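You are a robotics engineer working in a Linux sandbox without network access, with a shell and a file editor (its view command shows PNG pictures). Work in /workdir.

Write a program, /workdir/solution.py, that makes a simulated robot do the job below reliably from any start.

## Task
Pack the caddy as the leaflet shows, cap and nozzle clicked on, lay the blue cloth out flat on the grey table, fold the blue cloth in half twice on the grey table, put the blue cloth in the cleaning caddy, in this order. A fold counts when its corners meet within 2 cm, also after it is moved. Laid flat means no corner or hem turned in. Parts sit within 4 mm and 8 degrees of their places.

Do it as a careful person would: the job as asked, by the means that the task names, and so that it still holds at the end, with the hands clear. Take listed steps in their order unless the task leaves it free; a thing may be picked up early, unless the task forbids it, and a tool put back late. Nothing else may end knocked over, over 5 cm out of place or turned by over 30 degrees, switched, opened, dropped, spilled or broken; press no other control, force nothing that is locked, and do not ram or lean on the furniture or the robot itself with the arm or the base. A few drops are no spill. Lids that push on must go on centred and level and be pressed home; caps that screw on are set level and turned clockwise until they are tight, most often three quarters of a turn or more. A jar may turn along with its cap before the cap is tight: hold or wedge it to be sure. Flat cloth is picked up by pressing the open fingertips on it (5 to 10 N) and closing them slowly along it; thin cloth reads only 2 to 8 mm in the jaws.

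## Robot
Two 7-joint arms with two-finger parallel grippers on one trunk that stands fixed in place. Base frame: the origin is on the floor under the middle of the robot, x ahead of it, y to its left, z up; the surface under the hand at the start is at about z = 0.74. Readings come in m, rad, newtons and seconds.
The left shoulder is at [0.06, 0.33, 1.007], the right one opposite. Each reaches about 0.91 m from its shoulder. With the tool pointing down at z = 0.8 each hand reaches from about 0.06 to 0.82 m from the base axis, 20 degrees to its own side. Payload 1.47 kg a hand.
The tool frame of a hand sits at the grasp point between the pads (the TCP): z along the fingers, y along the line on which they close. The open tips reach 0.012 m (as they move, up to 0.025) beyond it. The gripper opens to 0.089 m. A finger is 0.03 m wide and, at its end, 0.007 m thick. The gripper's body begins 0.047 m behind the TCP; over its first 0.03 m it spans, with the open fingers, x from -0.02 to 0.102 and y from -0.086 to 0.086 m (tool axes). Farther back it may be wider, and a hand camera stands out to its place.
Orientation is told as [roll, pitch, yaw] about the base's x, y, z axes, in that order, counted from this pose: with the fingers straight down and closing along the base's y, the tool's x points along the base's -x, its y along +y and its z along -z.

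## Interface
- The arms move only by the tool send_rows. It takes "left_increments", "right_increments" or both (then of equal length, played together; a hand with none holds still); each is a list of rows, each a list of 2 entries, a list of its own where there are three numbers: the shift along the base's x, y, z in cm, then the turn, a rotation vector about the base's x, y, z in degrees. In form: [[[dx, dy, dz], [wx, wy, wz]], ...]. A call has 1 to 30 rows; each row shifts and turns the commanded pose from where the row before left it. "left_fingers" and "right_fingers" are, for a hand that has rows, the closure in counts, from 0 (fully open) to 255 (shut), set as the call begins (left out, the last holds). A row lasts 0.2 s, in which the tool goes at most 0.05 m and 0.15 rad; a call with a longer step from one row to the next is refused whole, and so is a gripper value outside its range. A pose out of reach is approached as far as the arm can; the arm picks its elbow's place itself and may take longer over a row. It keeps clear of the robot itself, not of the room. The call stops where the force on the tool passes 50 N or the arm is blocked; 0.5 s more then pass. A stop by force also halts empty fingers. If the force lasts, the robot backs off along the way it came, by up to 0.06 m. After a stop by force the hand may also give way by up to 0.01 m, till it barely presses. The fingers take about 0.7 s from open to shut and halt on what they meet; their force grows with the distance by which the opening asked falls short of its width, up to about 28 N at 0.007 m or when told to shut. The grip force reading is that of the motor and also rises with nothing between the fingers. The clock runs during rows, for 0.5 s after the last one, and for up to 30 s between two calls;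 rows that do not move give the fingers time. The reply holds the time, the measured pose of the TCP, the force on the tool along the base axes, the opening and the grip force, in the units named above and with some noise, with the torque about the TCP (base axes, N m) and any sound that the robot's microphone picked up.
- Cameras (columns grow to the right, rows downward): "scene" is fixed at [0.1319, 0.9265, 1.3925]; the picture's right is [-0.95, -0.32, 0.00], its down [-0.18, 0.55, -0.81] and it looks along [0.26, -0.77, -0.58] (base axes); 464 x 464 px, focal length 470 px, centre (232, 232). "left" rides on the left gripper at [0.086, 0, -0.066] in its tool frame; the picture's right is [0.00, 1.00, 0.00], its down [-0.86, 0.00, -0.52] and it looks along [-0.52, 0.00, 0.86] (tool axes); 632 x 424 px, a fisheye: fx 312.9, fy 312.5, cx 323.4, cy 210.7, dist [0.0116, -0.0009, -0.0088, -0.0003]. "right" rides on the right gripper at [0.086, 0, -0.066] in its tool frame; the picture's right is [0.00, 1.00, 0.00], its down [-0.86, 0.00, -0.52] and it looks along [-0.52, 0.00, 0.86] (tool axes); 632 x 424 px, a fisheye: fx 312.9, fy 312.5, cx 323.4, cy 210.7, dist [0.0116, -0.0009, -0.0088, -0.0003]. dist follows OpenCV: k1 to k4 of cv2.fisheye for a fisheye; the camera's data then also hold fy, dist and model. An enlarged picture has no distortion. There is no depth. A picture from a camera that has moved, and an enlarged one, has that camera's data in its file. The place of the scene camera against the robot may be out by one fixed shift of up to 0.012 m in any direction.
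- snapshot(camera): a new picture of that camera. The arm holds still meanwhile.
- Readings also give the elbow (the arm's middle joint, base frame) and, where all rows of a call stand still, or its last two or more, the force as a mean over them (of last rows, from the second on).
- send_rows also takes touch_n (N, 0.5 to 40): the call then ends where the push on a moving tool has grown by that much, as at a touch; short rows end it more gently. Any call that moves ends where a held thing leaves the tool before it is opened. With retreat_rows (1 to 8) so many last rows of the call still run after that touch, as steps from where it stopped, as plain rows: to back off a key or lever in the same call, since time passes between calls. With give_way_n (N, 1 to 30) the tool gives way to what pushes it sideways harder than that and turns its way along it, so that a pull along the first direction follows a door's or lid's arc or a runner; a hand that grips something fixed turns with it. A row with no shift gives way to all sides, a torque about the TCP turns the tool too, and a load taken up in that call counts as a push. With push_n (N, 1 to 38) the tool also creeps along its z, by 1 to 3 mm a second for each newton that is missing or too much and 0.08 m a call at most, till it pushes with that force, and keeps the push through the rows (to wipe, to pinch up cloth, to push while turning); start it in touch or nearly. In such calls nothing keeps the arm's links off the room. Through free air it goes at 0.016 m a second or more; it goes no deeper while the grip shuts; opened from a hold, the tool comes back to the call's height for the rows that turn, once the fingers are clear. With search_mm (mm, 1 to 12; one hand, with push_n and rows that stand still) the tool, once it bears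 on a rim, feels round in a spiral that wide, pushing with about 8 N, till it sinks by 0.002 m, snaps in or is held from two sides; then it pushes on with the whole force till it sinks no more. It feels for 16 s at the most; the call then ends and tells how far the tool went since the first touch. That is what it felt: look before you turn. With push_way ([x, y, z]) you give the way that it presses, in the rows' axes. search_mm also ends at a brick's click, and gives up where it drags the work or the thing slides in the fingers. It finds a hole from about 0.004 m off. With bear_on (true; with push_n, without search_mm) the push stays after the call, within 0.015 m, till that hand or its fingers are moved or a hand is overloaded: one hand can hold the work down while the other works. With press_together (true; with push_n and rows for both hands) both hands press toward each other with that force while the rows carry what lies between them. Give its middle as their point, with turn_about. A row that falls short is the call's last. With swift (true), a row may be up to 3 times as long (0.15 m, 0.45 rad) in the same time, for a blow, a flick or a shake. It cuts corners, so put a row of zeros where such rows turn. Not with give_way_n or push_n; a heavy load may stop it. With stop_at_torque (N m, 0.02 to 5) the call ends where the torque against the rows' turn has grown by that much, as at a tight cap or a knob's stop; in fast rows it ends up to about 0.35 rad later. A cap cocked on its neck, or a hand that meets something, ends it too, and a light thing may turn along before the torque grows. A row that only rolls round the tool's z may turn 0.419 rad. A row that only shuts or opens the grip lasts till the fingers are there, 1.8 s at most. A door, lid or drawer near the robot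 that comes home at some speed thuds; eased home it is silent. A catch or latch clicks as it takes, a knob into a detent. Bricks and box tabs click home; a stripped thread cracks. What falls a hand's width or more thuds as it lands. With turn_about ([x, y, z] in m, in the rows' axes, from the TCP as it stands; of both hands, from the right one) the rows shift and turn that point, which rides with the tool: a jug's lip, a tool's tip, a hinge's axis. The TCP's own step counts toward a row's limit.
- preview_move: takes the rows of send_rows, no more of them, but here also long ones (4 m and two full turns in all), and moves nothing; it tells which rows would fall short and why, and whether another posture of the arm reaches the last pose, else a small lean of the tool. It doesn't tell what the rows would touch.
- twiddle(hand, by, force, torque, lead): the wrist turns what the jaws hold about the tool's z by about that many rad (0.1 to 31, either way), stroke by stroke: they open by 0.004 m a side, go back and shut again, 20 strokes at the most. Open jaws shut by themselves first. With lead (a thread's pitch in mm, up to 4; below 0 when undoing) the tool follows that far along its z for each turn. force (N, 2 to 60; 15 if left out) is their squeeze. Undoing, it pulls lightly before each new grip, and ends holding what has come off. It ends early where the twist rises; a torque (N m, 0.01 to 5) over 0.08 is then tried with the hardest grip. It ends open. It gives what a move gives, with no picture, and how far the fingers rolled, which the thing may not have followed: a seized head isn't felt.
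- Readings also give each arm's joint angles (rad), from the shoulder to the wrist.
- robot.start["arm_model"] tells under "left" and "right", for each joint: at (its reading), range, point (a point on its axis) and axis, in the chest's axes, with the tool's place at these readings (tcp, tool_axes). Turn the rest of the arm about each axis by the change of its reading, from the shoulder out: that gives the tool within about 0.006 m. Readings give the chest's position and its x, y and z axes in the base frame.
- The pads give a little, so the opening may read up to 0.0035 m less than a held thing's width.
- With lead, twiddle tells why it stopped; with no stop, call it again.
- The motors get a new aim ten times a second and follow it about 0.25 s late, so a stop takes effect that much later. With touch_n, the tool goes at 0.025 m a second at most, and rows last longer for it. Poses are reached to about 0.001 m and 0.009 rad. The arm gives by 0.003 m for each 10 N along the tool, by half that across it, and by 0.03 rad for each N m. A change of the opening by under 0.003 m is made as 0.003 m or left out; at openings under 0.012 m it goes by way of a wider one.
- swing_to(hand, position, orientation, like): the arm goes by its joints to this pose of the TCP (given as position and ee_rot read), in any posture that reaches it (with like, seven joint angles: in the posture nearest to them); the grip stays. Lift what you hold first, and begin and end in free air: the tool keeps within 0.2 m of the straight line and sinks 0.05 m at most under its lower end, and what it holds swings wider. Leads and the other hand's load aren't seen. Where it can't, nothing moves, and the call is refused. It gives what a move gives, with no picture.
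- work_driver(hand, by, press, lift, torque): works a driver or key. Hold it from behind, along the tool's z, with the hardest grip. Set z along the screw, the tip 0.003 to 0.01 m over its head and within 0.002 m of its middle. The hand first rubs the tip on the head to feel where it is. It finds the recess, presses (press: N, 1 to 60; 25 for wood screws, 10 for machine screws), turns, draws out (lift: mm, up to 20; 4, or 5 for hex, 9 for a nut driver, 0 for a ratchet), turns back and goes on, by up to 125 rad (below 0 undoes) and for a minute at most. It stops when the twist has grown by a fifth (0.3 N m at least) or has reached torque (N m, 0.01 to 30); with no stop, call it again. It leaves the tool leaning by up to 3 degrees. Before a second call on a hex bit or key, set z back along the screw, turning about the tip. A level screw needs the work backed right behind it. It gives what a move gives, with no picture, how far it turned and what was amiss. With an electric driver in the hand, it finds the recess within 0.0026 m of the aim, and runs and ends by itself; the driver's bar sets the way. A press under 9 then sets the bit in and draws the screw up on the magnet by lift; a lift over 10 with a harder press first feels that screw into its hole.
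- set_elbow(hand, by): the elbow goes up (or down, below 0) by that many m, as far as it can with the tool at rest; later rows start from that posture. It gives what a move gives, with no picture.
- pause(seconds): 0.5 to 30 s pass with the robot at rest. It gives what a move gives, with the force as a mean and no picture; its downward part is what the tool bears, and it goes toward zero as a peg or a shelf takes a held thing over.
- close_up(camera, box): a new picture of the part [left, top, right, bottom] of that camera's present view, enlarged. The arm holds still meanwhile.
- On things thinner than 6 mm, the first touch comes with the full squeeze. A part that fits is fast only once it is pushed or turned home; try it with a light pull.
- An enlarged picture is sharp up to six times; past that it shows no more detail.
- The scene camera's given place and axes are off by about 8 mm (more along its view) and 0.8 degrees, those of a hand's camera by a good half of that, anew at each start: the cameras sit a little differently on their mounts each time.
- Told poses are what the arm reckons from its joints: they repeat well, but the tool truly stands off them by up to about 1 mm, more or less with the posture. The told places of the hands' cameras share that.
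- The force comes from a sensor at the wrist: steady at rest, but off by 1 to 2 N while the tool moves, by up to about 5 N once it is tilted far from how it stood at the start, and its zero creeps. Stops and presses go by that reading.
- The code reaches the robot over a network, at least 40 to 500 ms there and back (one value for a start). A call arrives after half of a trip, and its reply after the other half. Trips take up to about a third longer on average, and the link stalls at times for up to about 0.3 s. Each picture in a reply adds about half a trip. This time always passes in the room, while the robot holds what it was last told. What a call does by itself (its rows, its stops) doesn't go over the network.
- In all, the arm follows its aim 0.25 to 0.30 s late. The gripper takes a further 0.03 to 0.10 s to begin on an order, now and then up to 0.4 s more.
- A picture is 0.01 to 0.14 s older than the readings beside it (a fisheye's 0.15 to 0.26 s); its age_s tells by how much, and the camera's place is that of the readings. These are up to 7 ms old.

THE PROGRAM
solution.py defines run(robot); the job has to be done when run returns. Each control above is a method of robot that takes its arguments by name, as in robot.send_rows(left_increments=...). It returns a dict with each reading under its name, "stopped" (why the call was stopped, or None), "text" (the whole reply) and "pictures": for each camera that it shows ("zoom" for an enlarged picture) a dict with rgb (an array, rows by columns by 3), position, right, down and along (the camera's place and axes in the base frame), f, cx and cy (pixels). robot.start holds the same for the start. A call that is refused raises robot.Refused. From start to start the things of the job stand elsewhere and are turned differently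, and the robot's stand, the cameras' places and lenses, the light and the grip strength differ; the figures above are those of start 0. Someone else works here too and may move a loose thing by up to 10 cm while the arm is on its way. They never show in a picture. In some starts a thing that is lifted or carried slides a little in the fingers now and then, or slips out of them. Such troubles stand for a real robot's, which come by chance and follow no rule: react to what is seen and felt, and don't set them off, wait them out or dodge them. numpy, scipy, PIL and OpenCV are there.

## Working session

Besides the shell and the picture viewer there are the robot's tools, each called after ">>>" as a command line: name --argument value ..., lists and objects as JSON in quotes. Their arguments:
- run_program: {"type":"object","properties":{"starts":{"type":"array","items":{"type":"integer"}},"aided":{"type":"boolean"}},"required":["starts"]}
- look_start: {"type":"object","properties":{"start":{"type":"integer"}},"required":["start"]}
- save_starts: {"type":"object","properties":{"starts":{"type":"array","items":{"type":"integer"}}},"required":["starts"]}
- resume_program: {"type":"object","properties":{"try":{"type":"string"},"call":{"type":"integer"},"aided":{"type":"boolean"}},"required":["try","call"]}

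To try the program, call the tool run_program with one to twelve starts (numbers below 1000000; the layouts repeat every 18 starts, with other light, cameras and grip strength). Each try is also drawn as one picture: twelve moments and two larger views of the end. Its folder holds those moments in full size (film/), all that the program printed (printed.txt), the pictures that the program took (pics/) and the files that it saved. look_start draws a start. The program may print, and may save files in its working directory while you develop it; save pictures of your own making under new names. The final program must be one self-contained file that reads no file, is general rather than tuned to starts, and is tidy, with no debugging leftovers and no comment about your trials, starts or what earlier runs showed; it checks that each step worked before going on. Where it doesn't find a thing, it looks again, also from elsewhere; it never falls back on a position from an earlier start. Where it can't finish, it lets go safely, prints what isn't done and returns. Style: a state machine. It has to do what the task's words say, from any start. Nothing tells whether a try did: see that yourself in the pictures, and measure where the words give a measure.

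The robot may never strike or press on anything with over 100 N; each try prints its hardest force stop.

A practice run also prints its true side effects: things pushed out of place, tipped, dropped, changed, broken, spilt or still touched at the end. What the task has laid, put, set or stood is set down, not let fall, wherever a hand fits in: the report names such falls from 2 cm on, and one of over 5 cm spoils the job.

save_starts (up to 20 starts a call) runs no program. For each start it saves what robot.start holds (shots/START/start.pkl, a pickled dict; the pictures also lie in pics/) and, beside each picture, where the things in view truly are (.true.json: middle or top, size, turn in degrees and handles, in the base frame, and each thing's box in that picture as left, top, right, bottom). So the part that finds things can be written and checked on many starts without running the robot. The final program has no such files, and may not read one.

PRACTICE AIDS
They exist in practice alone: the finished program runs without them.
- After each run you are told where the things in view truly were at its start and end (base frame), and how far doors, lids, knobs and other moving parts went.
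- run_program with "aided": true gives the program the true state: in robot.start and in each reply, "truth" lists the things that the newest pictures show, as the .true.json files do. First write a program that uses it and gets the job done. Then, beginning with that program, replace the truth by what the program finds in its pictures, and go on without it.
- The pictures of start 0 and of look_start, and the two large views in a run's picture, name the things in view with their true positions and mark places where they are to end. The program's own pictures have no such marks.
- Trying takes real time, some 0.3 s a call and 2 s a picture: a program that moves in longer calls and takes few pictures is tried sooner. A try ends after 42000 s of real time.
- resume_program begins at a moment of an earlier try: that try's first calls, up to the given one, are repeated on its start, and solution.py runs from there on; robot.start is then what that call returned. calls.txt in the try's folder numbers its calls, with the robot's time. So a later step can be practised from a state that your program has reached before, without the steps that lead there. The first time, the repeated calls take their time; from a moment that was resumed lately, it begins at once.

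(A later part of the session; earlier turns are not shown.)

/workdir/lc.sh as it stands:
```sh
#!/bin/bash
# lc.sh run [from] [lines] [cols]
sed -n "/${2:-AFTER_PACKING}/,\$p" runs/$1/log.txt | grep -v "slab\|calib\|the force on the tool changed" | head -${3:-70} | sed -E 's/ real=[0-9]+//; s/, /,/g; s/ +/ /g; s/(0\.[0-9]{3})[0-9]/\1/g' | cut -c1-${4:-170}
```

```bash
cd /workdir && cat src/f_cloth.py; cat exp/c1.py
```

```text
# ---------------------------------------------------------------- the cloth

CLOTH_SIDE, CLOTH_LEVEL = 0.35, TABLE + 0.002


@dataclass
class Corner:
    """A corner of the cloth's outline: the two edges that leave it, clockwise and counter-clockwise round the cloth,
    and how much it looks like a corner of the hem that lies flat."""
    point: np.ndarray
    edges: np.ndarray
    score: float = 1.0

    @property
    def outward(self):
        return -unit(self.edges.sum(0))

    def hem(self, direction):
        """Of its two edges the one that runs most nearly that way, and that edge's outward normal."""
        along = self.edges[(self.edges @ direction).argmax()]
        return along, np.cross(along, UP) * np.sign(np.cross(along, UP) @ self.outward)


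def fit_line(points):
    """A point on the best line through the points, and its direction from the first to the last."""
    middle = points.mean(0)
    along = np.linalg.svd(points - middle, full_matrices=False)[2][0]
    return middle, along if along @ (points[-1] - points[0]) > 0 else -along


def meeting_point(first, second):
    (a, along_a), (b, along_b) = first, second
    return a + along_a * np.cross(b - a, along_b)[2] / (np.cross(along_a, along_b)[2] or 1e-9)


class Outline:
    """The cloth's outline in a picture, laid on the table: counter-clockwise, a point to the millimetre."""

    def __init__(self, view, level=CLOTH_LEVEL):
        self.view = view
        blue = cv2.morphologyEx(np.uint8(view.coloured("blue") & ~view.fingers), cv2.MORPH_OPEN, np.ones((3, 3)))
        contours = cv2.findContours(blue, cv2.RETR_EXTERNAL, cv2.CHAIN_APPROX_NONE)[0]
        pixels = max(contours, key=cv2.contourArea, default=np.zeros((1, 1, 2), int))[:, 0]
        unseen = cv2.dilate(np.uint8(np.pad(view.fingers, 1, constant_values=True)), np.ones((9, 9)))[1:-1, 1:-1]
        points = np.c_[view.on_level(gaussian_filter1d(np.float64(pixels), 1.5, axis=0, mode="wrap"), level),
                       unseen[pixels[:, 1], pixels[:, 0]]]
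        area = cv2.contourArea(np.float32(points[:, :2]), oriented=True)
        points = np.r_[points, points[:1]][::1 if area > 0 else -1]
        walked = np.r_[0, np.cumsum(np.minimum(np.linalg.norm(np.diff(points[:, :2], axis=0), axis=1), 0.01))]
        points = np.column_stack([np.interp(np.arange(0, walked[-1] + 1e-9, 0.001), walked, column) for column in points.T])
        self.points, self.seen, self.area = points[:, :3], points[:, 3] < 0.5, abs(area)

    def stretch(self, start, first, last):
        """The points from so many millimetres along the outline to so many, either way."""
        steps = (start + np.arange(first, last, np.sign(last - first))) % len(self.points)
        return self.points[steps][self.seen[steps]]

    def corner_at(self, index, near=4, far=22):
        sides = [self.stretch(index, way * near, way * far) for way in (-1, 1)]
        if min(len(side) for side in sides) < 0.4 * (far - near):
            return None
        lines = [fit_line(side) for side in sides]
        point, edges = meeting_point(*lines), np.array([along for _, along in lines])
        runs = []
        for way, along in zip((-1, 1), edges):
            away = self.stretch(index, way * near, way * 120) - point
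            astray = np.abs(np.cross(away, along)[:, 2]) > 0.0012 + 0.08 * (away @ along)
            runs.append(away[np.r_[astray, True].argmax() - 1] @ along * ~astray[0])
        blunt = np.linalg.norm(self.points[index] - point) - 2 * self.view.grain(point)
        shares = np.array(list(product(np.linspace(0.004, 0.03, 6), repeat=2)))
        shade = self.view.sample(self.view.rgb[..., 2], point + shares[shares.sum(1) < 0.045] @ edges)
        shade = shade[shade > 0]
        uneven = shade.std() / shade.mean() if len(shade) else 1.0
        score = (1 - abs(angle(*edges) - np.pi / 2) / 0.6 - max(blunt, 0) / 0.004 - 4 * uneven
                 - np.clip(1 - np.array(runs) / 0.045, 0, 1).sum())
        return Corner(point, edges, score)

    @cached_property
    def corners(self):
        """The places where the outline turns by about a right angle, the best first."""
        before, after = (unit(way * (np.roll(self.points, -9 * way, 0) - self.points)) for way in (-1, 1))
        turning = np.arctan2(np.cross(before, after)[:, 2], (before * after).sum(1)) * self.seen
        peaks = np.flatnonzero((turning > 0.75) & (turning == maximum_filter1d(turning, 21, mode="wrap")))
        found = [self.corner_at(index) for index in peaks]
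        return sorted((corner for corner in found if corner and corner.score > -2), key=lambda corner: -corner.score)

    def index_of(self, point):
        return int(np.linalg.norm(self.points - point, axis=1).argmin())

    def hollow(self, start, length):
        """How deep the deepest bay is in a stretch of the outline; a free hem has none."""
        points = np.float32(self.points[(start + np.arange(0, length, 5 * np.sign(length))) % len(self.points), :2])
        hull = cv2.convexHull(points)
        return max(cv2.pointPolygonTest(hull, (float(x), float(y)), True) for x, y in points)

    def corner_near(self, point, outward, within):
        """The best corner near that point which faces about that way."""
        near = [corner for corner in self.corners
                if np.linalg.norm((corner.point - point)[:2]) < within and angle(corner.outward, outward) < 0.7]
        return max(near, key=lambda corner: corner.score - 25 * np.linalg.norm((corner.point - point)[:2]), default=None)

    def square_corner(self, expected, within):
        """Where two straight sides would meet near the expected corner, whether or not its tip is curled."""
        near = np.linalg.norm(self.points - expected.point, axis=1) < within + 0.03
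        corner = self.corner_at(int(np.where(near, self.points @ expected.outward, -9).argmax()), 20, 60) if near.any() else None
        fits = corner and np.linalg.norm(corner.point - expected.point) < within and abs(corner.edges[0] @ corner.edges[1]) < 0.3
        return corner if fits else None

    @cached_property
    def quad(self):
        """The outline taken as four straight sides, if it is all in view."""
        if self.area < 0.01 or self.seen.mean() < 0.9:
            return None
        box = cv2.boxPoints(cv2.minAreaRect(np.float32(self.points[:, :2])))
        ends = np.sort([(self.points[:, :2] @ way).argmax() for way in box - box.mean(0)])
        lengths = (np.roll(ends, -1) - ends) % len(self.points)
        sides = [self.stretch(end, 3, max(length - 3, 4)) for end, length in zip(ends, lengths)]
        if min(len(side) for side in sides) < 60:
            return None
        lines = [fit_line(side[len(side) // 8:-len(side) // 8]) for side in sides]
        points = np.array([meeting_point(lines[i - 1], lines[i]) for i in range(4)])
        dents = [np.cross(along, side - middle)[:, 2].max() for side, (middle, along) in zip(sides, lines)]
        return Quad(points, self.points[ends], np.array(dents))


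@dataclass
class Quad:
    """Four sides, counter-clockwise: where they meet, the outline's tips there, and how far each is dented."""
    points: np.ndarray
    tips: np.ndarray
    dents: np.ndarray

    @property
    def centre(self):
        return self.points.mean(0)

    @property
    def lengths(self):
        return np.linalg.norm(np.roll(self.points, -1, 0) - self.points, axis=1)

    def corner(self, direction):
        """The corner that lies most nearly that way from the middle."""
        i = int((unit(self.points - self.centre) @ direction).argmax())
        return Corner(self.points[i], unit(self.points[[i - 1, (i + 1) % 4]] - self.points[i]))

    def normal(self, direction):
        """The outward normal of the side that faces most nearly that way."""
        normals = unit(np.cross(np.roll(self.points, -1, 0) - self.points, UP))
        return normals[(normals @ direction).argmax()]

    def measures(self, long, short, within):
        expected = np.array([long, short] * 2)
        return min(np.abs(self.lengths - sides).max() for sides in (expected, expected[::-1])) < within

    def is_flat(self, within):
        """A hem that is turned in shortens two sides; a corner that is turned in leaves a dent."""
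        return self.lengths.min() > CLOTH_SIDE - within and self.lengths.max() < CLOTH_SIDE + 0.02 and self.dents.max() < within


# ---------------------------------------------------------------- how to handle the cloth

HANG, LOW = 1.12, TABLE + 0.0275
LAYING = [(-0.2335, HANG), (-0.2235, 1.085), (-0.1735, 1.045), (0.0915, 0.82), (0.1315, 0.804)]
HALVING = [(0, HANG + 0.005), (0, HANG - 0.002), (-0.01, 1.085), (-0.06, 1.045), (-0.2, 0.915), (-0.16, 0.885),
           (-0.12, 0.845)]
UNROLLING = [(0.13, 1.05), (0.29, 0.955), (0.3, 0.885)]
TAKE_FROM_SIDE, TAKE_APART, OVERHANG = 0.014, 0.127, 0.019
STOWING = [(-0.141, 1.15), (-0.141, 1.04), (-0.141, 0.99), (-0.111, 0.965), (-0.061, 0.93), (0.064, 0.815), (0.097, 0.792)]


@dataclass
class Hem:
    """A hem stretched between the hands: a point that its middle passes over, the direction to the left hand,
    its outward normal, and half the distance between the hands."""
    middle: np.ndarray
    line: np.ndarray
    out: np.ndarray
    half: float = 0.157

    def routes(self, stations):
        """Both hands' poses, cameras inward, at stations given as (distance outward, height)."""
        def pose(side, along, z):
            p = at_height(self.middle + side * self.half * self.line + along * self.out, z)
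            reaching = np.clip(2.5 * (np.hypot(p[0], p[1] - 0.33 * side) - 0.6) + z - HANG, 0, 0.4)
            return p, turn([0, -reaching, 0]) @ tool_axes(azimuth_of(-side * self.line))

        return {hand: [pose(side, *station) for station in stations] for hand, side in SIDE.items()}

    def border(self, first, last):
        """Points round the ground that the cloth covers between two stations."""
        points = box_points((first, last), (-CLOTH_SIDE / 2, CLOTH_SIDE / 2), (0, 0), 0.02)
        return self.middle + points @ [self.out, self.line, UP]


def pinch_pose(point, along, out, gap=0.04, outside=0.005, camera=1):
    """Fingers astride the hem that leaves a corner that way, the outer one on the table."""
    return at_height(point + 0.018 * along - (gap / 2 - outside) * out, LOW), tool_axes(azimuth_of(camera * along))


def by_tip(tip, R, gap, side):
    """The tool's place when the end of the pad on that side is at the tip."""
    return tip - tip_length(gap) * R[:, 2] - gap / 2 * R[:, 1] * np.sign(R[:, 1] @ side)


def side_by_side(corner, end, open_side):
    """For each hand, its place on the end of a strip and its camera's direction, away from the other hand."""
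    first = "left" if open_side[1] > 0 else "right"
    return {first: (corner - TAKE_FROM_SIDE * open_side, open_side),
            other(first): (corner - (TAKE_FROM_SIDE + TAKE_APART) * open_side, -open_side)}


def under_edge(corner, x, z, gap):
    """The right hand's pose, leaning over the table's edge, with the end of its lower pad at that place by the corner."""
    R = turn([0, -np.radians(38), 0]) @ tool_axes(-np.pi / 2)
    return by_tip(np.array([x, corner[1] + 0.011, z]), R, gap, -heading(0)), R


class ClothPlanner:
    """Chooses where on the table the cloth is handled, and from which side."""

    def __init__(self, body, room):
        self.arms, self.room = body.arms, room
        heights = room.heights(with_cloth=False)
        self.obstacles = Obstacles(heights)
        bare = np.uint8((heights < TABLE + 0.004) & (GRID[..., 0] < FAR_EDGE - 0.05))
        self.free = CELL * (cv2.distanceTransform(bare, cv2.DIST_L2, 5) - cv2.distanceTransform(1 - bare, cv2.DIST_L2, 5))

    def ease(self, options, gap=0.05, apart=0.0):
        """For each option, a route for each hand in it: the joints' slack, less where a hand comes too near something
        or the arms too near each other; below zero it can't be done."""
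        fingers, rest = hand_shape(0.0, gap)
        eases, spines = [], []
        for hand in options[0]:
            p, R = (np.array(column) for column in zip(*(pose for option in options for pose in option[hand])))
            q = self.arms[hand].postures(p, R)
            clear = np.minimum(self.obstacles.clearance(p + 0.004 * UP, R, fingers, 0.0025),
                               self.obstacles.clearance(p, R, rest, 0.008))
            ease = np.where(clear > 0, np.minimum(self.arms[hand].slack(q), 0.3), -0.5).reshape(len(options), -1)
            wraps = (np.abs(np.diff(q[:, 6].reshape(ease.shape), axis=1)) > np.pi).any(1)
            eases.append(np.where(wraps, -0.5, ease.min(1)))
            spines.append(self.arms[hand].spine(q))
        if len(spines) == 2:
            distances = np.linalg.norm(spines[0][:, :, None] - spines[1][:, None], axis=-1)
            eases.append(8 * (distances.reshape(len(options), -1).min(1) - apart))
        return np.min(eases, axis=0)

    def room_for(self, points):
        return float(look_up(self.free, points).min())

    def flat_place(self, way):
        """Where to lay the cloth, away from the robot (1) or towards it (-1), and how much room it has there."""
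        hems = [Hem(np.array([x, y, TABLE]), heading(yaw + np.pi / 2), way * heading(yaw)) for x, y, yaw in
                product(np.arange(0.43, 0.545, 0.01), np.arange(-0.13, 0.17, 0.005), np.radians(range(-24, 25, 6)))]
        rooms = np.array([self.room_for(hem.border(-0.19, 0.18)) for hem in hems])
        merits = np.minimum(rooms, 0.035) - [0.08 * abs(hem.middle[0] - 0.46) + 0.03 * abs(hem.middle[1])
                                             + 0.015 * abs(hem.line[0]) for hem in hems]
        best = np.argsort(-merits)[:60]
        eases = self.ease([hems[i].routes(LAYING[::2] + [(0.185, 0.804)]) for i in best])
        i = best[np.argmax(merits[best] + 0.04 * eases - (eases < 0.03))]
        return hems[i], rooms[i]

    def unrolling(self, hand, end, way):
        """The poses that peel a hem up and draw it straight from its other end, about that way; and their ease."""
        routes = []
        for turned, raised in product(np.radians([0, -10, 10, -20, 20]), (0, 0.03, 0.06)):
            drawn = turn(turned * UP) @ way
            routes.append([(at_height(end + far * drawn, max(z, UNROLLING[-1][1] + raised)), tool_axes(azimuth_of(-drawn)))
                           for far, z in UNROLLING])
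        eases = self.ease([{hand: route} for route in routes], 0.04)
        best = int(np.argmax(np.minimum(eases, 0.12) - 0.001 * np.arange(len(routes))))
        return routes[best], eases[best]

    def sliding(self, hand, corner, along):
        """The first and last pose of a fingertip that slides a corner to where there is room to pinch it, if there is any."""
        p, R = pinch_pose(corner.point, *corner.hem(along))
        start = at_height(corner.point - 0.034 * corner.outward, LOW)
        shifts = [far * turn(turned * UP) @ corner.outward
                  for far, turned in product((0.04, 0.06, 0.08), np.radians([0, -25, 25, -50, 50, -70, 70]))]
        eases = self.ease([{hand: [(start, R), (start + shift, R), (p + 0.7 * shift, R), (p + shift, R)]} for shift in shifts], 0.04)
        return next(([(start, R), (start + shift, R)] for shift, ease in zip(shifts, eases)
                     if ease > 0.02 and (corner.point + shift)[0] > NEAR_EDGE + 0.025), None)

    def strip_place(self, near):
        """Where the open side of the once folded cloth is to lie, so that the hands can then work side by side on it
        and push it to where the right hand can reach under the table's edge."""
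        hems = []
        for x, y, turned in product(np.arange(0.41, 0.48, 0.015), near[1] + np.arange(-0.12, 0.121, 0.015),
                                    np.radians(range(66, 85, 3))):
            out = -heading(turned)
            hems.append(Hem(np.array([x, y, TABLE]) + CLOTH_SIDE / 4 * out, heading(turned + np.pi / 2), out))
        exits = np.array([hem.middle + (NEAR_EDGE - hem.middle[0]) / hem.line[0] * hem.line for hem in hems])
        rooms = np.array([self.room_for(np.r_[hem.border(-0.2, 0.02), np.linspace(point, point - 0.19 * hem.out, 10)])
                          for hem, point in zip(hems, exits)])
        merits = 8 * np.minimum(rooms, 0.03) - 5 * np.maximum(-0.04 - exits[:, 1], 0)
        best = np.argsort(-merits, kind="stable")[:max((merits > 0.16).sum(), 30)]
        hems = [hems[i] for i in best]
        halving = self.ease([hem.routes(HALVING[::2] + [(0.01, 0.81)]) for hem in hems], apart=0.15)
        quartering = self.ease([{hand: [(at_height(place + along * hem.line, z), tool_axes(azimuth_of(camera)))
                                        for along, z in ((-0.18, LOW), (0, 0.89), (0.19, LOW + 0.01))]
                                 for hand, (place, camera) in side_by_side(hem.middle, hem.line, hem.out).items()}
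                                for hem in hems])
        return hems[np.argmax(np.minimum(halving, quartering) + merits[best])]

    def stowing(self):
        """The right hand's poses that draw the cloth, hanging by its open corner, along a diagonal of the caddy's tray;
        and the way that it goes."""
        caddy, options = self.room.slabs[CADDY], []
        tray = caddy.place([0, -0.045, 0])
        for tilt, across, camera in product(np.radians([40, 28]), (1, -1), (1, -1)):
            way = unit(caddy.place([across, -1, 0]) - caddy.centre)
            R = tool_axes(azimuth_of(way) + camera * np.pi / 2, tilt)
            aside, trailing = 0.02 * unit(tray - caddy.centre), turn(np.radians(20) * np.cross(UP, way)) @ R
            route = [(at_height(tray + along * way + aside * (along < 0), z), R if along < 0 else trailing) for along, z in STOWING]
            options.append((route, way))
        eases = self.ease([{"right": route} for route, _ in options], 0.03)
        return options[int(np.argmax(eases + 0.1 * (eases > 0.1) * (np.arange(len(options)) < 4)))]
def ti(v): return np.round(1000*np.asarray(v)).astype(int)
def CT():
    t=truth('blue cloth'); return (np.array(t['own_corners']),t) if t else (None,None)
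def cloth_line():
    C,t=CT()
    if C is None: return ''
    d=lambda i,j:np.linalg.norm(C[i]-C[j]); sp=max(d(i,j) for i in range(4) for j in range(4))
    s='open %.2f top %d '%(t['lies_open'],1000*(t['top_z']-.74))
    if sp<.1: m=at_height(C.mean(0),C[:,2].min()); return s+'SPREAD xy %d 3d %d %s at %s'%(1000*max(np.linalg.norm((p-q)[:2]) for p in C for q in C),1000*sp,ti(C-m).tolist(),ti(m))
    for a,b,c,e in((0,3,1,2),(0,1,3,2)):
        if d(a,b)+d(c,e)<.15: return s+'MISS %d %d %s %s'%(1000*d(a,b),1000*d(c,e),ti(C[b]-C[a]),ti(C[e]-C[c]))
    return s+'C %s'%ti(C-[0,0,.74]).tolist()
def cerr(c):
    C,t=CT()
    if c is None: return 'None'
    if C is None: return '?'
    e=np.linalg.norm((C-c.point)[:,:2],axis=1); return ('C%d%s'%(e.argmin(),ti(c.point-C[e.argmin()])[:2]) if e.min()<.025 else '--')+' s%.2f'%c.score
wrap(Folder,'see_corner',lambda s,r,h,*a:say('      corner',h,cerr(r),'#%d'%_N[0]))
def _quad(s,q,*a): say('      quad',None if q is None else 'len %s dents %s tips %s %s'%(ti(q.lengths),ti(q.dents),ti(np.linalg.norm(q.tips-q.points,axis=1)),[cerr(Corner(p,0,0))[:-6] for p in q.points]),'#%d'%_N[0])
wrap(Folder,'look_at_folded',_quad)
def _pm(s,r,o,l,rr,way):
    if r>-.3: say('      pair %.2f way %d'%(r,way),cerr(l),'/',cerr(rr),'hem %d'%(way*(o.index_of(l.point)-o.index_of(rr.point))%len(o.points)))
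wrap(Folder,'pair_merit',_pm)
wrap(Folder,'holds_cloth',lambda s,r,hs:say('      holds',[(h[0],round(1000*s.body.gap(h),1),round(float(s.body.at(h)[2]),4)) for h in hs]))
wrap(ClothPlanner,'strip_place',lambda s,r,*a:say('      strip',r.middle-.087*r.out,'turn %d'%np.degrees(azimuth_of(-r.out))))
wrap(ClothPlanner,'stowing',lambda s,r,*a:say('      stow way %d own %s cam %d ease %.2f'%(np.degrees(azimuth_of(r[1])),np.sign(s.room.slabs[CADDY].own(s.room.slabs[CADDY].centre+r[1]))[:2],np.degrees(azimuth_of(r[0][0][1][:,0])),s.ease([{'right':r[0]}],.04)[0])))
wrap(Folder,'choose_corner',lambda s,r,*a:say('      single',r,*[(h,cerr(c),'end',ti(s.hem_end)[:2],'to',ti(s.unrolling[-1][0])) for h,(c,_) in s.grips.items() if r]))
wrap(Folder,'find_hem_end',lambda s,r:say('      hemend',r.__name__,[(h[0],cerr(c)) for h,(c,_) in s.grips.items()],'#%d'%_N[0]))
wrap(ClothPlanner,'flat_place',lambda s,r,way:say('      flat',ti(r[0].middle)[:2],'room %d'%(1000*r[1])) if way>0 else None)
CLOTHLIM=[4,260]
def drive2(job,state,stop=None):
    try:
        while state and state.__name__!=stop:
            b=job.body; n=state.__name__
            if n=='after_packing': job.t0=b.reading['time_s']
            if hasattr(job,'t0'):
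                say('#%d t=%.0f real=%.0f %s'%(_N[0],b.reading['time_s'],time.time()-_T0,n.upper()),'gaps %.1f %.1f apart %d'%(1000*b.gap('left'),1000*b.gap('right'),1000*np.linalg.norm(b.at('left')-b.at('right'))),cloth_line())
                if b.reading['time_s']-job.t0>CLOTHLIM[1] or job.attempts['find two corners of the cloth']>CLOTHLIM[0]: raise GiveUp('dev limit')
            else:
                h=job.trip.hand if job.trip else 'left'
                say('#%d t=%.1f real=%.0f %s %s | %s %s gap %.1f'%(_N[0],b.reading['time_s'],time.time()-_T0,n.upper(),getattr(job.part,'name',''),h[0],b.at(h),1000*b.gap(h)))
                if b.reading['time_s']>LIMIT[0] or sum(job.attempts.values())>LIMIT[1] or any(v>LIMIT[2] for k,v in job.attempts.items() if k.startswith('find')):
                    say('GIVEUP dev limit',dict(job.attempts)); print('RIGID LIMIT',job.part.name)
                    if job.held is not None: raise GiveUp('holding')
                    state=job.after_packing; continue
            try: state=state()
            except GiveUp as e:
                if hasattr(job,'t0'): raise
                say('GIVEUP',e); print('GIVEUP',e); state=job.after_packing
    except GiveUp as e: say('GIVEUP',e); print('GIVEUP',e)
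    finally: pickle.dump(_VIEWS,open('views.pkl','wb'))
    print(len(job.room.packed),'packed',job.steps_done,'done t=%.0f'%job.body.reading['time_s'],cloth_line()[:60])
class ClothOnly(Folder):
    def next_part(self): return self.after_packing
wrap(Outline,'square_corner',lambda s,r,*a:say('      square',cerr(r),'#%d'%_N[0]))
def rep(j,tag): say('      REP',tag,'gap %.1f z %.3f'%(1000*j.body.gap('right'),j.body.at('right')[2]),cloth_line())
```

```bash
cd /workdir && for s in 0 2 5 6; do echo "=== $s"; ./lc.sh 030_start$s AFTER_PACKING 75 200 | grep -v "^ pair -"; done
```

```text
=== 0
#116 t=277 AFTER_PACKING gaps 88.7 88.4 apart 965 open 0.24 top 73 C [[474,104,1],[386,-2,1],[390,-120,1],[540,32,4]]
#116 t=277 FIND_CORNERS gaps 88.7 88.4 apart 965 open 0.24 top 73 C [[474,104,1],[386,-2,1],[390,-120,1],[540,32,4]]
 flat [450 -40] room 35
 single True ('right','C2[ 1 -3] s0.50','end',array([531, 32]),'to',array([ 504,-267, 885]))
#121 t=284 TAKE_CORNERS gaps 88.7 88.4 apart 300 open 0.24 top 73 C [[474,104,1],[386,-2,1],[390,-120,1],[540,32,4]]
 corner right C2[ 1 -2] s-0.15 #123
 holds [('r',2.4,0.767)]
#126 t=297 UNROLL_HEM gaps 88.7 2.4 apart 376 open 0.24 top 72 C [[474,103,1],[385,-2,1],[398,-105,1],[540,32,4]]
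 holds [('r',2.4,0.879)]
#128 t=304 FIND_HEM_END gaps 88.7 2.4 apart 406 open 0.26 top 129 C [[520,13,1],[448,-97,1],[500,-288,114],[581,-56,4]]
 hemend take_corners [('r','-- s0.50'),('l','C0[0 2] s0.58')] #129
#129 t=304 TAKE_CORNERS gaps 88.7 2.4 apart 406 open 0.26 top 129 C [[520,13,1],[448,-97,1],[500,-288,114],[581,-56,4]]
 corner left C0[0 0] s-0.27 #131
 holds [('l',2.0,0.767)]
#134 t=313 HANG_CLOTH gaps 2.0 2.4 apart 285 open 0.25 top 130 C [[507,11,16],[449,-94,1],[500,-287,114],[579,-55,4]]
#136 t=318 DRAW_OUT gaps 2.0 2.4 apart 349 open 0.24 top 385 C [[197,127,369],[210,-69,100],[239,-256,354],[286,-18,155]]
#138 t=324 CHECK_FLAT gaps 50.3 50.3 apart 345 open 0.44 top 52 C [[589,167,17],[335,-59,4],[590,-225,1],[505,14,1]]
 quad len [123 240 234 367] dents [ 5 116 3 38] tips [ 48 74 120 40] ['--','--','--','--'] #141
#141 t=329 FIND_CORNERS gaps 88.7 88.7 apart 395 open 0.44 top 52 C [[589,167,17],[335,-59,4],[590,-225,1],[505,14,1]]
 flat [460 -40] room 33
 pair 0.87 way -1 C0[3 3] s0.84 / C1[ 2 -2] s0.63 hem 350
#146 t=332 TAKE_CORNERS gaps 88.7 88.7 apart 299 open 0.44 top 52 C [[589,167,17],[335,-59,4],[590,-225,1],[505,14,1]]
 corner left C0[8 4] s0.29 #148
 corner right C1[1 1] s-0.03 #149
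 holds [('l',2.4,0.766)]
 holds [('r',2.4,0.765)]
#152 t=348 HANG_CLOTH gaps 2.4 2.4 apart 301 open 0.44 top 51 C [[598,154,1],[350,-63,1],[578,-228,1],[505,14,1]]
#154 t=353 DRAW_OUT gaps 2.4 2.4 apart 319 open 0.08 top 370 C [[667,190,353],[741,-138,341],[736,-164,40],[681,172,41]]
#156 t=359 CHECK_FLAT gaps 50.3 50.3 apart 314 open 0.99 top 9 C [[264,103,1],[338,-235,1],[685,-173,1],[608,166,4]]
 quad len [351 353 353 350] dents [3 3 6 3] tips [6 4 6 3] ['C3[3 5]','C0[2 5]','C1[ 1 -2]','C2[1 2]'] #159
#159 t=365 FIRST_FOLD gaps 88.4 88.4 apart 408 open 0.99 top 9 C [[264,103,1],[338,-235,1],[685,-173,1],[608,166,4]]
 strip [ 0.469 -0.017 0.74 ] turn 75
 corner left C0[-1 2] s-0.39 #161
 corner right C1[1 4] s-0.13 #162
 holds [('l',2.4,0.766)]
 holds [('r',2.7,0.766)]
#168 t=387 CLOSE_FIRST_FOLD gaps 2.4 2.4 apart 308 open 0.52 top 95 C [[314,56,81],[631,-38,71],[640,-153,4],[310,-46,1]]
 square C3[ -8 -13] s0.40 #169
 square C2[-6 0] s-0.55 #170
#172 t=391 CHECK_FIRST_FOLD gaps 50.0 50.0 apart 308 open 0.49 top 21 MISS 34 17 [ 9 33 0] [ 14 -10 -2]
 quad len [147 360 182 357] dents [1 6 2 1] tips [ 2 14 8 1] ['--','C3[-12 -6]','C2[-1 -4]','--'] #175
#175 t=397 FIND_CORNERS gaps 88.7 88.7 apart 409 open 0.49 top 21 MISS 34 17 [ 9 33 0] [ 14 -10 -2]
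 flat [460 -40] room 33
 single True ('left','-- s0.77','end',array([633, 26]),'to',array([375,179,885]))
#180 t=400 TAKE_CORNERS gaps 88.7 88.7 apart 299 open 0.49 top 21 MISS 34 17 [ 9 33 0] [ 14 -10 -2]
 corner left -- s0.53 #182
 holds [('l',3.7,0.767)]
#185 t=412 UNROLL_HEM gaps 3.7 88.7 apart 384 open 0.47 top 21 MISS 33 17 [14 30 0] [ 14 -10 -2]
 holds [('l',3.7,0.880)]
#187 t=420 FIND_HEM_END gaps 3.7 88.7 apart 337 open 0.34 top 132 MISS 63 15 [51 38 2] [ 9 -13 -2]
 hemend take_corners [('l','-- s0.77'),('r','-- s0.86')] #188
#188 t=420 TAKE_CORNERS gaps 3.7 88.7 apart 337 open 0.34 top 132 MISS 63 15 [51 38 2] [ 9 -13 -2]
 corner right -- s0.20 #190
 holds [('r',2.4,0.766)]
#193 t=430 HANG_CLOTH gaps 3.7 2.4 apart 275 open 0.32 top 133 MISS 57 15 [47 33 6] [ 9 -12 -2]
#195 t=437 DRAW_OUT gaps 3.7 2.4 apart 327 open 0.09 top 372 MISS 33 38 [32 5 7] [-10 7 -36]
#197 t=443 CHECK_FLAT gaps 49.6 50.3 apart 324 open 0.51 top 19 MISS 41 36 [41 4 0] [-36 3 -2]
 quad len [165 352 188 357] dents [2 4 5 2] tips [3 4 8 5] ['--','C0[5 7]','C2[-5 -3]','--'] #202
#202 t=450 FIND_CORNERS gaps 88.7 88.7 apart 399 open 0.51 top 19 MISS 41 36 [41 4 0] [-36 3 -2]
 flat [460 -40] room 33
 pair 0.50 way -1 C0[-1 2] s0.38 / C2[ 2 -2] s0.69 hem 344
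 pair 0.30 way 1 -- s0.05 / -- s0.75 hem 359
 single True ('right','-- s0.75','end',array([620,105]),'to',array([ 631,-194, 885]))
#207 t=456 SLIDE_CORNER gaps 88.7 88.7 apart 300 open 0.51 top 19 MISS 41 36 [41 4 0] [-36 3 -2]
#213 t=477 FIND_CORNERS gaps 88.7 0.0 apart 411 open 0.51 top 17 MISS 38 35 [38 2 0] [-35 6 -2]
 flat [460 -40] room 33
 pair 0.37 way -1 C0[0 3] s0.28 / C2[ 1 -2] s0.68 hem 347
 pair 0.39 way 1 -- s0.15 / -- s0.64 hem 360
 single True ('right','-- s0.64','end',array([634, 67]),'to',array([ 620,-232, 885]))
#218 t=482 TAKE_CORNERS gaps 88.7 88.7 apart 299 open 0.51 top 17 MISS 38 35 [38 2 0] [-35 6 -2]
GIVEUP dev limit
=== 2
#162 t=393 AFTER_PACKING gaps 88.3 88.8 apart 643 open 0.24 top 72 C [[472,76,1],[383,-19,1],[402,-145,1],[524,34,1]]
#162 t=393 FIND_CORNERS gaps 88.3 88.8 apart 643 open 0.24 top 72 C [[472,76,1],[383,-19,1],[402,-145,1],[524,34,1]]
 flat [460 45] room 35
 single True ('right','C2[0 1] s0.49','end',array([528, 32]),'to',array([ 528,-268, 885]))
#167 t=404 TAKE_CORNERS gaps 88.3 88.8 apart 300 open 0.24 top 72 C [[472,76,1],[383,-19,1],[402,-145,1],[524,34,1]]
 corner right C2[2 1] s0.21 #169
 holds [('r',2.3,0.766)]
#172 t=417 UNROLL_HEM gaps 88.3 2.3 apart 372 open 0.24 top 70 C [[471,75,1],[383,-19,1],[408,-129,1],[527,41,1]]
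 holds [('r',2.3,0.882)]
#174 t=424 FIND_HEM_END gaps 88.3 2.3 apart 408 open 0.28 top 133 C [[515,13,1],[434,-80,1],[527,-286,117],[610,-64,5]]
 hemend take_corners [('r','-- s0.49'),('l','C0[0 3] s0.71')] #175
#175 t=424 TAKE_CORNERS gaps 88.3 2.3 apart 408 open 0.28 top 133 C [[515,13,1],[434,-80,1],[527,-286,117],[610,-64,5]]
 corner left C0[ 0 -1] s-0.43 #177
 holds [('l',2.3,0.768)]
#180 t=434 HANG_CLOTH gaps 2.3 2.3 apart 286 open 0.27 top 134 C [[500,6,1],[442,-76,1],[526,-286,117],[613,-66,5]]
#182 t=440 DRAW_OUT gaps 2.3 2.3 apart 350 open 0.25 top 376 C [[208,209,353],[253,23,101],[248,-170,355],[310,44,134]]
#184 t=446 CHECK_FLAT gaps 50.4 50.4 apart 345 open 0.43 top 48 C [[596,257,1],[351,35,2],[606,-142,1],[553,88,4]]
 quad len [ 88 256 249 379] dents [ 5 119 5 28] tips [ 43 57 123 33] ['--','--','--','C2[-15 14]'] #189
#189 t=454 FIND_CORNERS gaps 88.8 88.3 apart 427 open 0.43 top 48 C [[596,257,1],[351,35,2],[606,-142,1],[553,88,4]]
 flat [460 45] room 35
 single True ('right','C2[13 -2] s0.30','end',array([555,128]),'to',array([ 644,-159, 885]))
#194 t=458 TAKE_CORNERS gaps 88.8 88.3 apart 299 open 0.43 top 48 C [[596,257,1],[351,35,2],[606,-142,1],[553,88,4]]
 corner right C2[10 -8] s0.38 #196
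 holds [('r',2.8,0.766)]
#199 t=472 UNROLL_HEM gaps 88.8 2.8 apart 456 open 0.43 top 44 C [[596,257,1],[357,24,2],[605,-138,16],[557,89,4]]
 holds [('r',2.3,0.880)]
#201 t=478 FIND_HEM_END gaps 88.8 2.3 apart 418 open 0.37 top 145 C [[562,236,1],[479,-73,2],[647,-172,131],[635,52,2]]
 hemend unroll_hem [('r','-- s0.30')] #202
#202 t=478 UNROLL_HEM gaps 88.8 2.3 apart 418 open 0.37 top 145 C [[562,236,1],[479,-73,2],[647,-172,131],[635,52,2]]
 holds [('r',2.3,0.884)]
#203 t=481 FIND_HEM_END gaps 88.8 2.3 apart 463 open 0.37 top 150 C [[587,183,1],[490,-123,2],[663,-217,135],[655,-3,2]]
 hemend unroll_hem [('r','-- s0.30')] #204
#204 t=481 UNROLL_HEM gaps 88.8 2.3 apart 463 open 0.37 top 150 C [[587,183,1],[490,-123,2],[663,-217,135],[655,-3,2]]
#204 t=481 PUT_CORNER_DOWN gaps 88.8 2.3 apart 463 open 0.37 top 150 C [[587,183,1],[490,-123,2],[663,-217,135],[655,-3,2]]
#206 t=485 FIND_CORNERS gaps 88.8 50.4 apart 409 open 0.36 top 49 C [[586,181,1],[487,-123,2],[667,-125,16],[655,-3,2]]
#209 t=490 FIND_CORNERS gaps 88.8 88.3 apart 300 open 0.36 top 49 C [[586,181,1],[487,-123,2],[667,-126,16],[655,-3,2]]
 flat [460 45] room 35
 pair 0.63 way -1 C0[3 2] s0.49 / C1[-1 2] s0.66 hem 328
#214 t=494 TAKE_CORNERS gaps 88.8 88.3 apart 300 open 0.36 top 49 C [[586,181,1],[487,-123,2],[667,-126,16],[655,-3,2]]
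 corner left C0[ 2 -1] s0.00 #216
 corner right C1[-1 1] s0.64 #217
 holds [('l',2.8,0.766)]
 holds [('r',2.3,0.765)]
#220 t=512 HANG_CLOTH gaps 2.8 2.3 apart 275 open 0.33 top 48 C [[595,163,2],[501,-124,0],[666,-113,14],[650,4,2]]
#222 t=517 DRAW_OUT gaps 2.3 2.3 apart 314 open 0.06 top 371 C [[731,202,354],[725,-123,343],[721,-143,39],[743,194,35]]
#224 t=522 CHECK_FLAT gaps 49.9 50.4 apart 311 open 0.99 top 9 C [[318,206,1],[317,-138,4],[668,-146,1],[665,201,4]]
 quad len [353 349 352 353] dents [2 2 6 5] tips [7 3 6 7] ['C3[9 6]','C0[3 6]','C1[4 1]','C2[5 0]'] #227
#227 t=526 FIRST_FOLD gaps 88.8 88.3 apart 406 open 0.99 top 9 C [[318,206,1],[317,-138,4],[668,-146,1],[665,201,4]]
 strip [ 0.469 -0.011 0.74 ] turn 75
 corner left C0[0 1] s0.20 #229
 corner right C1[0 2] s-0.17 #230
 holds [('l',2.8,0.765)]
 holds [('r',3.2,0.765)]
#236 t=555 CLOSE_FIRST_FOLD gaps 2.8 2.8 apart 301 open 0.54 top 96 C [[319,63,80],[642,-24,79],[629,-128,9],[292,-42,1]]
 square C3[0 0] s0.16 #237
 square C2[ 0 -5] s0.33 #238
#240 t=560 CHECK_FIRST_FOLD gaps 49.9 49.9 apart 303 open 0.51 top 14 MISS 5 8 [ 2 5 -1] [ 3 -8 -2]
 quad len [176 353 176 358] dents [1 3 2 1] tips [4 4 4 2] ['--','C3[-3 -1]','C2[1 0]','--'] #243
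#243 t=566 SECOND_FOLD gaps 88.8 88.8 apart 366 open 0.51 top 14 MISS 5 8 [ 2 5 -1] [ 3 -8 -2]
 holds [('l',6.9,0.766),('r',11.5,0.767)]
#250 t=582 CLOSE_SECOND_FOLD gaps 6.9 11.5 apart 125 open 0.47 top 30 MISS 5 8 [ 2 5 -1] [-1 -5 -7]
 square C0[-2 3] s0.09 #252
#255 t=590 CHECK_SECOND_FOLD gaps 29.7 29.7 apart 247 open 0.27 top 24 SPREAD xy 16 3d 27 [[-8,-1,1],[4,3,21],[8,-3,23],[-5,1,0]] at [272 -28 741]
 quad len [178 180 178 179] dents [1 7 1 1] tips [1 8 3 2] ['--','--','C0[0 1]','--'] #258
#258 t=596 PUSH_TO_EDGE gaps 88.8 88.8 apart 393 open 0.27 top 24 SPREAD xy 16 3d 27 [[-8,-1,1],[4,3,21],[8,-3,23],[-5,1,0]] at [272 -28 741]
 REP patting gap 0.0 z 0.773 open 0.27 top 17 SPREAD xy 10 3d 11 [[-4,-3,1],[-1,3,6],[6,-2,6],[-1,0,0]] at [270 -30 741]
 REP patted gap 0.0 z 0.873 open 0.27 top 19 SPREAD xy 14 3d 22 [[-6,-3,1],[2,4,17],[8,-2,18],[-3,0,0]] at [271 -29 741]
#262 t=611 CHECK_SECOND_FOLD gaps 88.8 0.0 apart 381 open 0.27 top 19 SPREAD xy 14 3d 22 [[-6,-3,1],[2,4,17],[8,-2,18],[-3,0,0]] at [271 -29 741]
 quad len [178 181 177 179] dents [1 8 1 1] tips [1 8 3 1] ['--','--','C0[-1 3]','--'] #265
#265 t=617 PUSH_TO_EDGE gaps 88.8 88.8 apart 402 open 0.27 top 19 SPREAD xy 14 3d 22 [[-6,-3,1],[2,4,17],[8,-2,18],[-3,0,0]] at [271 -29 741]
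#269 t=636 CHECK_SECOND_FOLD gaps 88.8 88.8 apart 429 open 0.27 top 19 SPREAD xy 14 3d 22 [[-6,-3,1],[2,3,18],[8,-2,19],[-3,1,0]] at [191 3 740]
 quad len [177 181 179 179] dents [1 7 1 1] tips [1 8 3 1] ['--','--','C0[-2 3]','--'] #272
#272 t=638 TAKE_FOLDED gaps 88.8 88.8 apart 460 open 0.27 top 19 SPREAD xy 14 3d 22 [[-6,-3,1],[2,3,18],[8,-2,19],[-3,1,0]] at [191 3 740]
 holds [('r',5.3,0.768)]
=== 5
#100 t=238 AFTER_PACKING gaps 88.8 88.8 apart 563 open 0.26 top 65 C [[491,197,1],[421,100,1],[368,-42,1],[555,110,2]]
#100 t=238 FIND_CORNERS gaps 88.8 88.8 apart 563 open 0.26 top 65 C [[491,197,1],[421,100,1],[368,-42,1],[555,110,2]]
 flat [460 55] room 35
 pair 1.02 way 1 C3[-3 1] s0.59 / C2[1 0] s0.84 hem 310
#105 t=244 TAKE_CORNERS gaps 88.8 88.8 apart 299 open 0.26 top 65 C [[491,197,1],[421,100,1],[368,-42,1],[555,110,2]]
 corner left C3[-1 1] s-0.20 #107
 corner right C2[1 0] s0.50 #108
 holds [('l',4.0,0.766)]
 holds [('r',2.4,0.766)]
#111 t=268 HANG_CLOTH gaps 4.0 2.4 apart 193 open 0.26 top 66 C [[488,196,1],[421,100,1],[372,-25,2],[542,105,1]]
#113 t=274 DRAW_OUT gaps 3.2 2.4 apart 317 open 0.09 top 370 C [[214,237,30],[218,-99,40],[225,-121,354],[227,230,353]]
#115 t=280 CHECK_FLAT gaps 50.0 50.0 apart 314 open 0.98 top 6 C [[279,240,1],[285,-106,1],[633,-120,1],[632,230,1]]
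 quad len [351 345 350 354] dents [3 5 2 1] tips [5 2 8 3] ['C3[-2 5]','C0[ 0 -1]','C1[-6 0]','C2[-4 1]'] #118
#118 t=284 FIRST_FOLD gaps 88.8 88.8 apart 408 open 0.98 top 6 C [[279,240,1],[285,-106,1],[633,-120,1],[632,230,1]]
 strip [ 0.469 -0.013 0.74 ] turn 75
 corner left C0[0 1] s0.07 #120
 corner right C1[0 1] s0.06 #121
 holds [('l',2.4,0.765)]
 holds [('r',2.7,0.766)]
#127 t=309 CLOSE_FIRST_FOLD gaps 2.4 2.4 apart 305 open 0.56 top 96 C [[318,61,81],[645,-26,81],[637,-135,4],[297,-52,8]]
 square C3[-5 -3] s0.54 #128
 square C2[-2 0] s0.47 #129
#131 t=314 CHECK_FIRST_FOLD gaps 50.4 50.4 apart 305 open 0.52 top 9 MISS 4 4 [ 4 1 -1] [ 4 -2 -2]
 quad len [357 178 355 175] dents [2 1 1 2] tips [3 4 1 2] ['--','--','C0[-2 3]','C1[4 3]'] #134
#134 t=320 SECOND_FOLD gaps 88.8 88.4 apart 346 open 0.52 top 9 MISS 4 4 [ 4 1 -1] [ 4 -2 -2]
 holds [('l',8.0,0.766),('r',6.8,0.767)]
#141 t=337 CLOSE_SECOND_FOLD gaps 8.0 6.8 apart 126 open 0.47 top 21 MISS 5 5 [ 5 0 -1] [ 0 -2 -5]
 square C0[-5 1] s-0.40 #143
#146 t=348 CHECK_SECOND_FOLD gaps 30.0 30.4 apart 247 open 0.26 top 19 SPREAD xy 6 3d 14 [[-2,-1,2],[-3,2,12],[2,0,14],[3,0,0]] at [292 -56 741]
 quad len [178 178 183 179] dents [1 2 1 1] tips [2 4 2 2] ['--','--','C1[-4 0]','--'] #149
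#149 t=354 PUSH_TO_EDGE gaps 88.8 88.8 apart 363 open 0.26 top 19 SPREAD xy 6 3d 14 [[-2,-1,2],[-3,2,12],[2,0,14],[3,0,0]] at [292 -56 741]
#153 t=366 CHECK_SECOND_FOLD gaps 88.8 88.8 apart 415 open 0.26 top 18 SPREAD xy 5 3d 14 [[-2,-1,2],[-3,2,12],[2,-1,14],[3,-1,0]] at [190 -32 741]
 quad len [177 179 179 179] dents [0 2 1 1] tips [2 4 1 2] ['--','--','C1[-5 0]','--'] #156
#156 t=368 TAKE_FOLDED gaps 88.8 88.8 apart 411 open 0.26 top 18 SPREAD xy 5 3d 14 [[-2,-1,2],[-3,2,12],[2,-1,14],[3,-1,0]] at [190 -32 741]
 holds [('r',4.0,0.770)]
#166 t=395 STOW_FOLDED gaps 88.8 4.0 apart 491 open 0.26 top 23 SPREAD xy 10 3d 17 [[0,-2,9],[-4,1,14],[-2,-2,13],[6,2,0]] at [198 -32 749]
 stow way -20 own [ 1. -1.] cam 69 ease 0.30
 holds [('r',3.6,1.1503)]
#172 t=416 CHECK_STOWED gaps 88.8 35.6 apart 804 open 0.26 top 59 MISS 100 7 [-92 40 3] [ 2 7 -1]
#174 t=420 FINISH gaps 88.8 88.8 apart 711 open 0.26 top 59 MISS 100 7 [-92 40 3] [ 2 7 -1]
 change_posture left [0.250 0.640 1.0195] [-1.035 -0.391 0.012 2.276 0.005 1.251 -0.426]
=== 6
#140 t=363 AFTER_PACKING gaps 88.3 88.8 apart 1294 open 0.25 top 70 C [[434,34,1],[351,-59,1],[374,-185,1],[496,-16,1]]
#140 t=363 FIND_CORNERS gaps 88.3 88.8 apart 1294 open 0.25 top 70 C [[434,34,1],[351,-59,1],[374,-185,1],[496,-16,1]]
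 flat [460 0] room 38
 single True ('right','C2[-1 0] s0.76','end',array([493,-16]),'to',array([ 503,-316, 885]))
#145 t=370 TAKE_CORNERS gaps 88.3 88.8 apart 300 open 0.25 top 70 C [[434,34,1],[351,-59,1],[374,-185,1],[496,-16,1]]
 corner right C2[1 0] s0.08 #147
 holds [('r',2.4,0.766)]
#150 t=383 UNROLL_HEM gaps 88.3 2.4 apart 377 open 0.24 top 66 C [[435,34,3],[350,-60,1],[381,-169,1],[501,-15,1]]
 holds [('r',2.4,0.880)]
#152 t=391 FIND_HEM_END gaps 88.3 2.4 apart 408 open 0.25 top 132 C [[492,-45,1],[415,-131,1],[502,-334,116],[573,-115,5]]
 hemend take_corners [('r','-- s0.76'),('l','C0[1 1] s0.60')] #153
#153 t=391 TAKE_CORNERS gaps 88.3 2.4 apart 408 open 0.25 top 132 C [[492,-45,1],[415,-131,1],[501,-335,116],[573,-115,5]]
 corner left C0[0 0] s-0.57 #155
 holds [('l',3.2,0.767)]
#158 t=400 HANG_CLOTH gaps 3.2 2.4 apart 276 open 0.23 top 132 C [[479,-46,1],[417,-130,1],[501,-334,116],[573,-115,5]]
#160 t=406 DRAW_OUT gaps 3.2 2.4 apart 350 open 0.19 top 380 C [[228,195,354],[216,83,193],[227,-193,355],[292,53,166]]
#162 t=412 CHECK_FLAT gaps 49.6 50.4 apart 346 open 0.36 top 45 C [[618,206,1],[451,83,4],[579,-195,1],[523,58,1]]
 quad None #167
#167 t=419 FIND_CORNERS gaps 88.8 88.8 apart 456 open 0.36 top 45 C [[618,206,1],[451,83,4],[579,-195,1],[523,58,1]]
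 flat [460 0] room 37
 single True ('left','C0[0 1] s0.58','end',array([607,-74]),'to',array([637,224,885]))
#172 t=423 TAKE_CORNERS gaps 88.8 88.8 apart 299 open 0.36 top 45 C [[618,206,1],[451,83,4],[579,-195,1],[523,58,1]]
 corner left C0[-1 2] s-0.77 #174
 holds [('l',2.4,0.767)]
#177 t=438 UNROLL_HEM gaps 2.4 88.8 apart 439 open 0.35 top 39 C [[607,199,1],[461,101,4],[575,-189,1],[527,63,1]]
 holds [('l',2.4,0.878)]
#179 t=444 FIND_HEM_END gaps 2.4 88.8 apart 413 open 0.26 top 132 C [[638,242,113],[623,152,1],[556,-135,1],[674,17,4]]
 hemend take_corners [('l','-- s0.58'),('r','C3[0 0] s0.54')] #180
#180 t=444 TAKE_CORNERS gaps 2.4 88.8 apart 413 open 0.26 top 131 C [[637,242,112],[623,152,1],[556,-135,1],[674,17,4]]
 corner right C3[ 0 -1] s-0.00 #182
 holds [('r',10.0,0.766)]
#185 t=455 HANG_CLOTH gaps 2.4 10.0 apart 223 open 0.26 top 132 C [[637,242,113],[622,153,1],[555,-134,1],[658,30,24]]
#187 t=461 DRAW_OUT gaps 2.4 2.4 apart 318 open 0.07 top 378 C [[227,176,354],[204,159,46],[228,-177,29],[227,-165,378]]
#189 t=467 CHECK_FLAT gaps 50.4 49.9 apart 314 open 0.98 top 10 C [[631,175,1],[284,160,9],[278,-187,1],[631,-174,10]]
 quad len [353 350 352 354] dents [2 3 1 1] tips [3 5 2 4] ['C0[2 1]','C1[-4 5]','C2[2 2]','C3[ 1 -3]'] #192
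#192 t=472 FIRST_FOLD gaps 88.3 88.8 apart 437 open 0.98 top 10 C [[631,175,1],[284,160,9],[278,-187,1],[631,-174,10]]
 strip [0.439 0.039 0.74 ] turn 81
 corner left C1[-1 5] s0.15 #194
 corner right C2[-1 0] s0.78 #195
 holds [('l',2.4,0.766)]
 holds [('r',2.4,0.765)]
#201 t=495 CLOSE_FIRST_FOLD gaps 2.4 2.4 apart 311 open 0.55 top 109 C [[240,-6,11],[288,97,110],[616,46,82],[567,-43,1]]
 square C0[ 2 -5] s-1.04 #202
 square None #203
#205 t=499 CHECK_FIRST_FOLD gaps 50.4 49.9 apart 309 open 0.51 top 13 MISS 9 28 [7 1 6] [ 16 -23 1]
 quad len [358 176 353 175] dents [2 0 2 1] tips [4 3 2 6] ['--','--','C0[2 0]','C2[ 3 -1]'] #208
#208 t=505 SECOND_FOLD gaps 88.8 88.8 apart 477 open 0.51 top 13 MISS 9 28 [7 1 6] [ 16 -23 1]
 holds [('l',6.7,0.766),('r',4.0,0.766)]
#215 t=522 CLOSE_SECOND_FOLD gaps 6.7 4.0 apart 124 open 0.46 top 24 MISS 9 32 [7 1 6] [ -7 -32 1]
 square C0[ 1 -2] s0.08 #217
#220 t=531 CHECK_SECOND_FOLD gaps 30.0 30.0 apart 247 open 0.26 top 36 C [[246,-13,6],[253,-11,13],[259,-13,20],[374,66,9]]
 quad len [179 177 177 179] dents [0 1 1 2] tips [3 1 2 2] ['--','--','C0[ 2 -1]','--'] #223
#223 t=537 PUSH_TO_EDGE gaps 88.8 88.8 apart 507 open 0.26 top 36 C [[246,-13,6],[253,-11,13],[259,-13,20],[374,66,9]]
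 REP patting gap 0.0 z 0.773 open 0.26 top 36 MISS 5 143 [5 0 1] [-119 -80 -2]
 REP patted gap 0.0 z 0.873 open 0.26 top 36 C [[246,-13,6],[253,-11,12],[257,-13,15],[374,66,9]]
#227 t=554 CHECK_SECOND_FOLD gaps 88.8 0.0 apart 372 open 0.26 top 36 C [[246,-13,6],[253,-11,12],[257,-13,15],[374,66,9]]
 quad len [179 177 177 179] dents [0 1 1 2] tips [3 1 2 1] ['--','--','C0[ 1 -1]','--'] #230
#230 t=560 PUSH_TO_EDGE gaps 88.8 88.8 apart 507 open 0.26 top 36 C [[246,-13,6],[253,-11,12],[257,-13,15],[374,66,9]]
#234 t=570 CHECK_SECOND_FOLD gaps 88.8 88.8 apart 525 open 0.27 top 36 C [[184,-7,6],[190,-5,12],[194,-7,15],[310,74,9]]
 quad len [177 178 179 179] dents [0 1 1 1] tips [2 1 1 2] ['--','--','C0[ 0 -1]','--'] #237
#237 t=573 TAKE_FOLDED gaps 88.8 88.8 apart 538 open 0.27 top 36 C [[184,-7,6],[190,-5,12],[194,-7,15],[310,74,9]]
 holds [('r',4.3,0.768)]
#247 t=598 STOW_FOLDED gaps 88.8 4.3 apart 476 open 0.26 top 36 MISS 139 1 [114 79 -13] [ 1 -1 0]
 stow way 63 own [-1. -1.] cam -26 ease 0.28
 holds [('r',3.6,1.1506)]
#254 t=622 CHECK_STOWED gaps 88.8 35.5 apart 644 open 0.27 top 38 C [[513,-285,9],[515,-284,8],[526,-283,6],[426,-481,21]]
 change_posture right [ 0.394 -0.396 1.0197] [-0.232 -0.761 -0.007 2.637 0.096 0.925 -0.284]
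#258 t=628 FINISH gaps 88.8 88.8 apart 726 open 0.27 top 38 C [[513,-285,9],[515,-284,8],[526,-283,6],[426,-481,21]]
```

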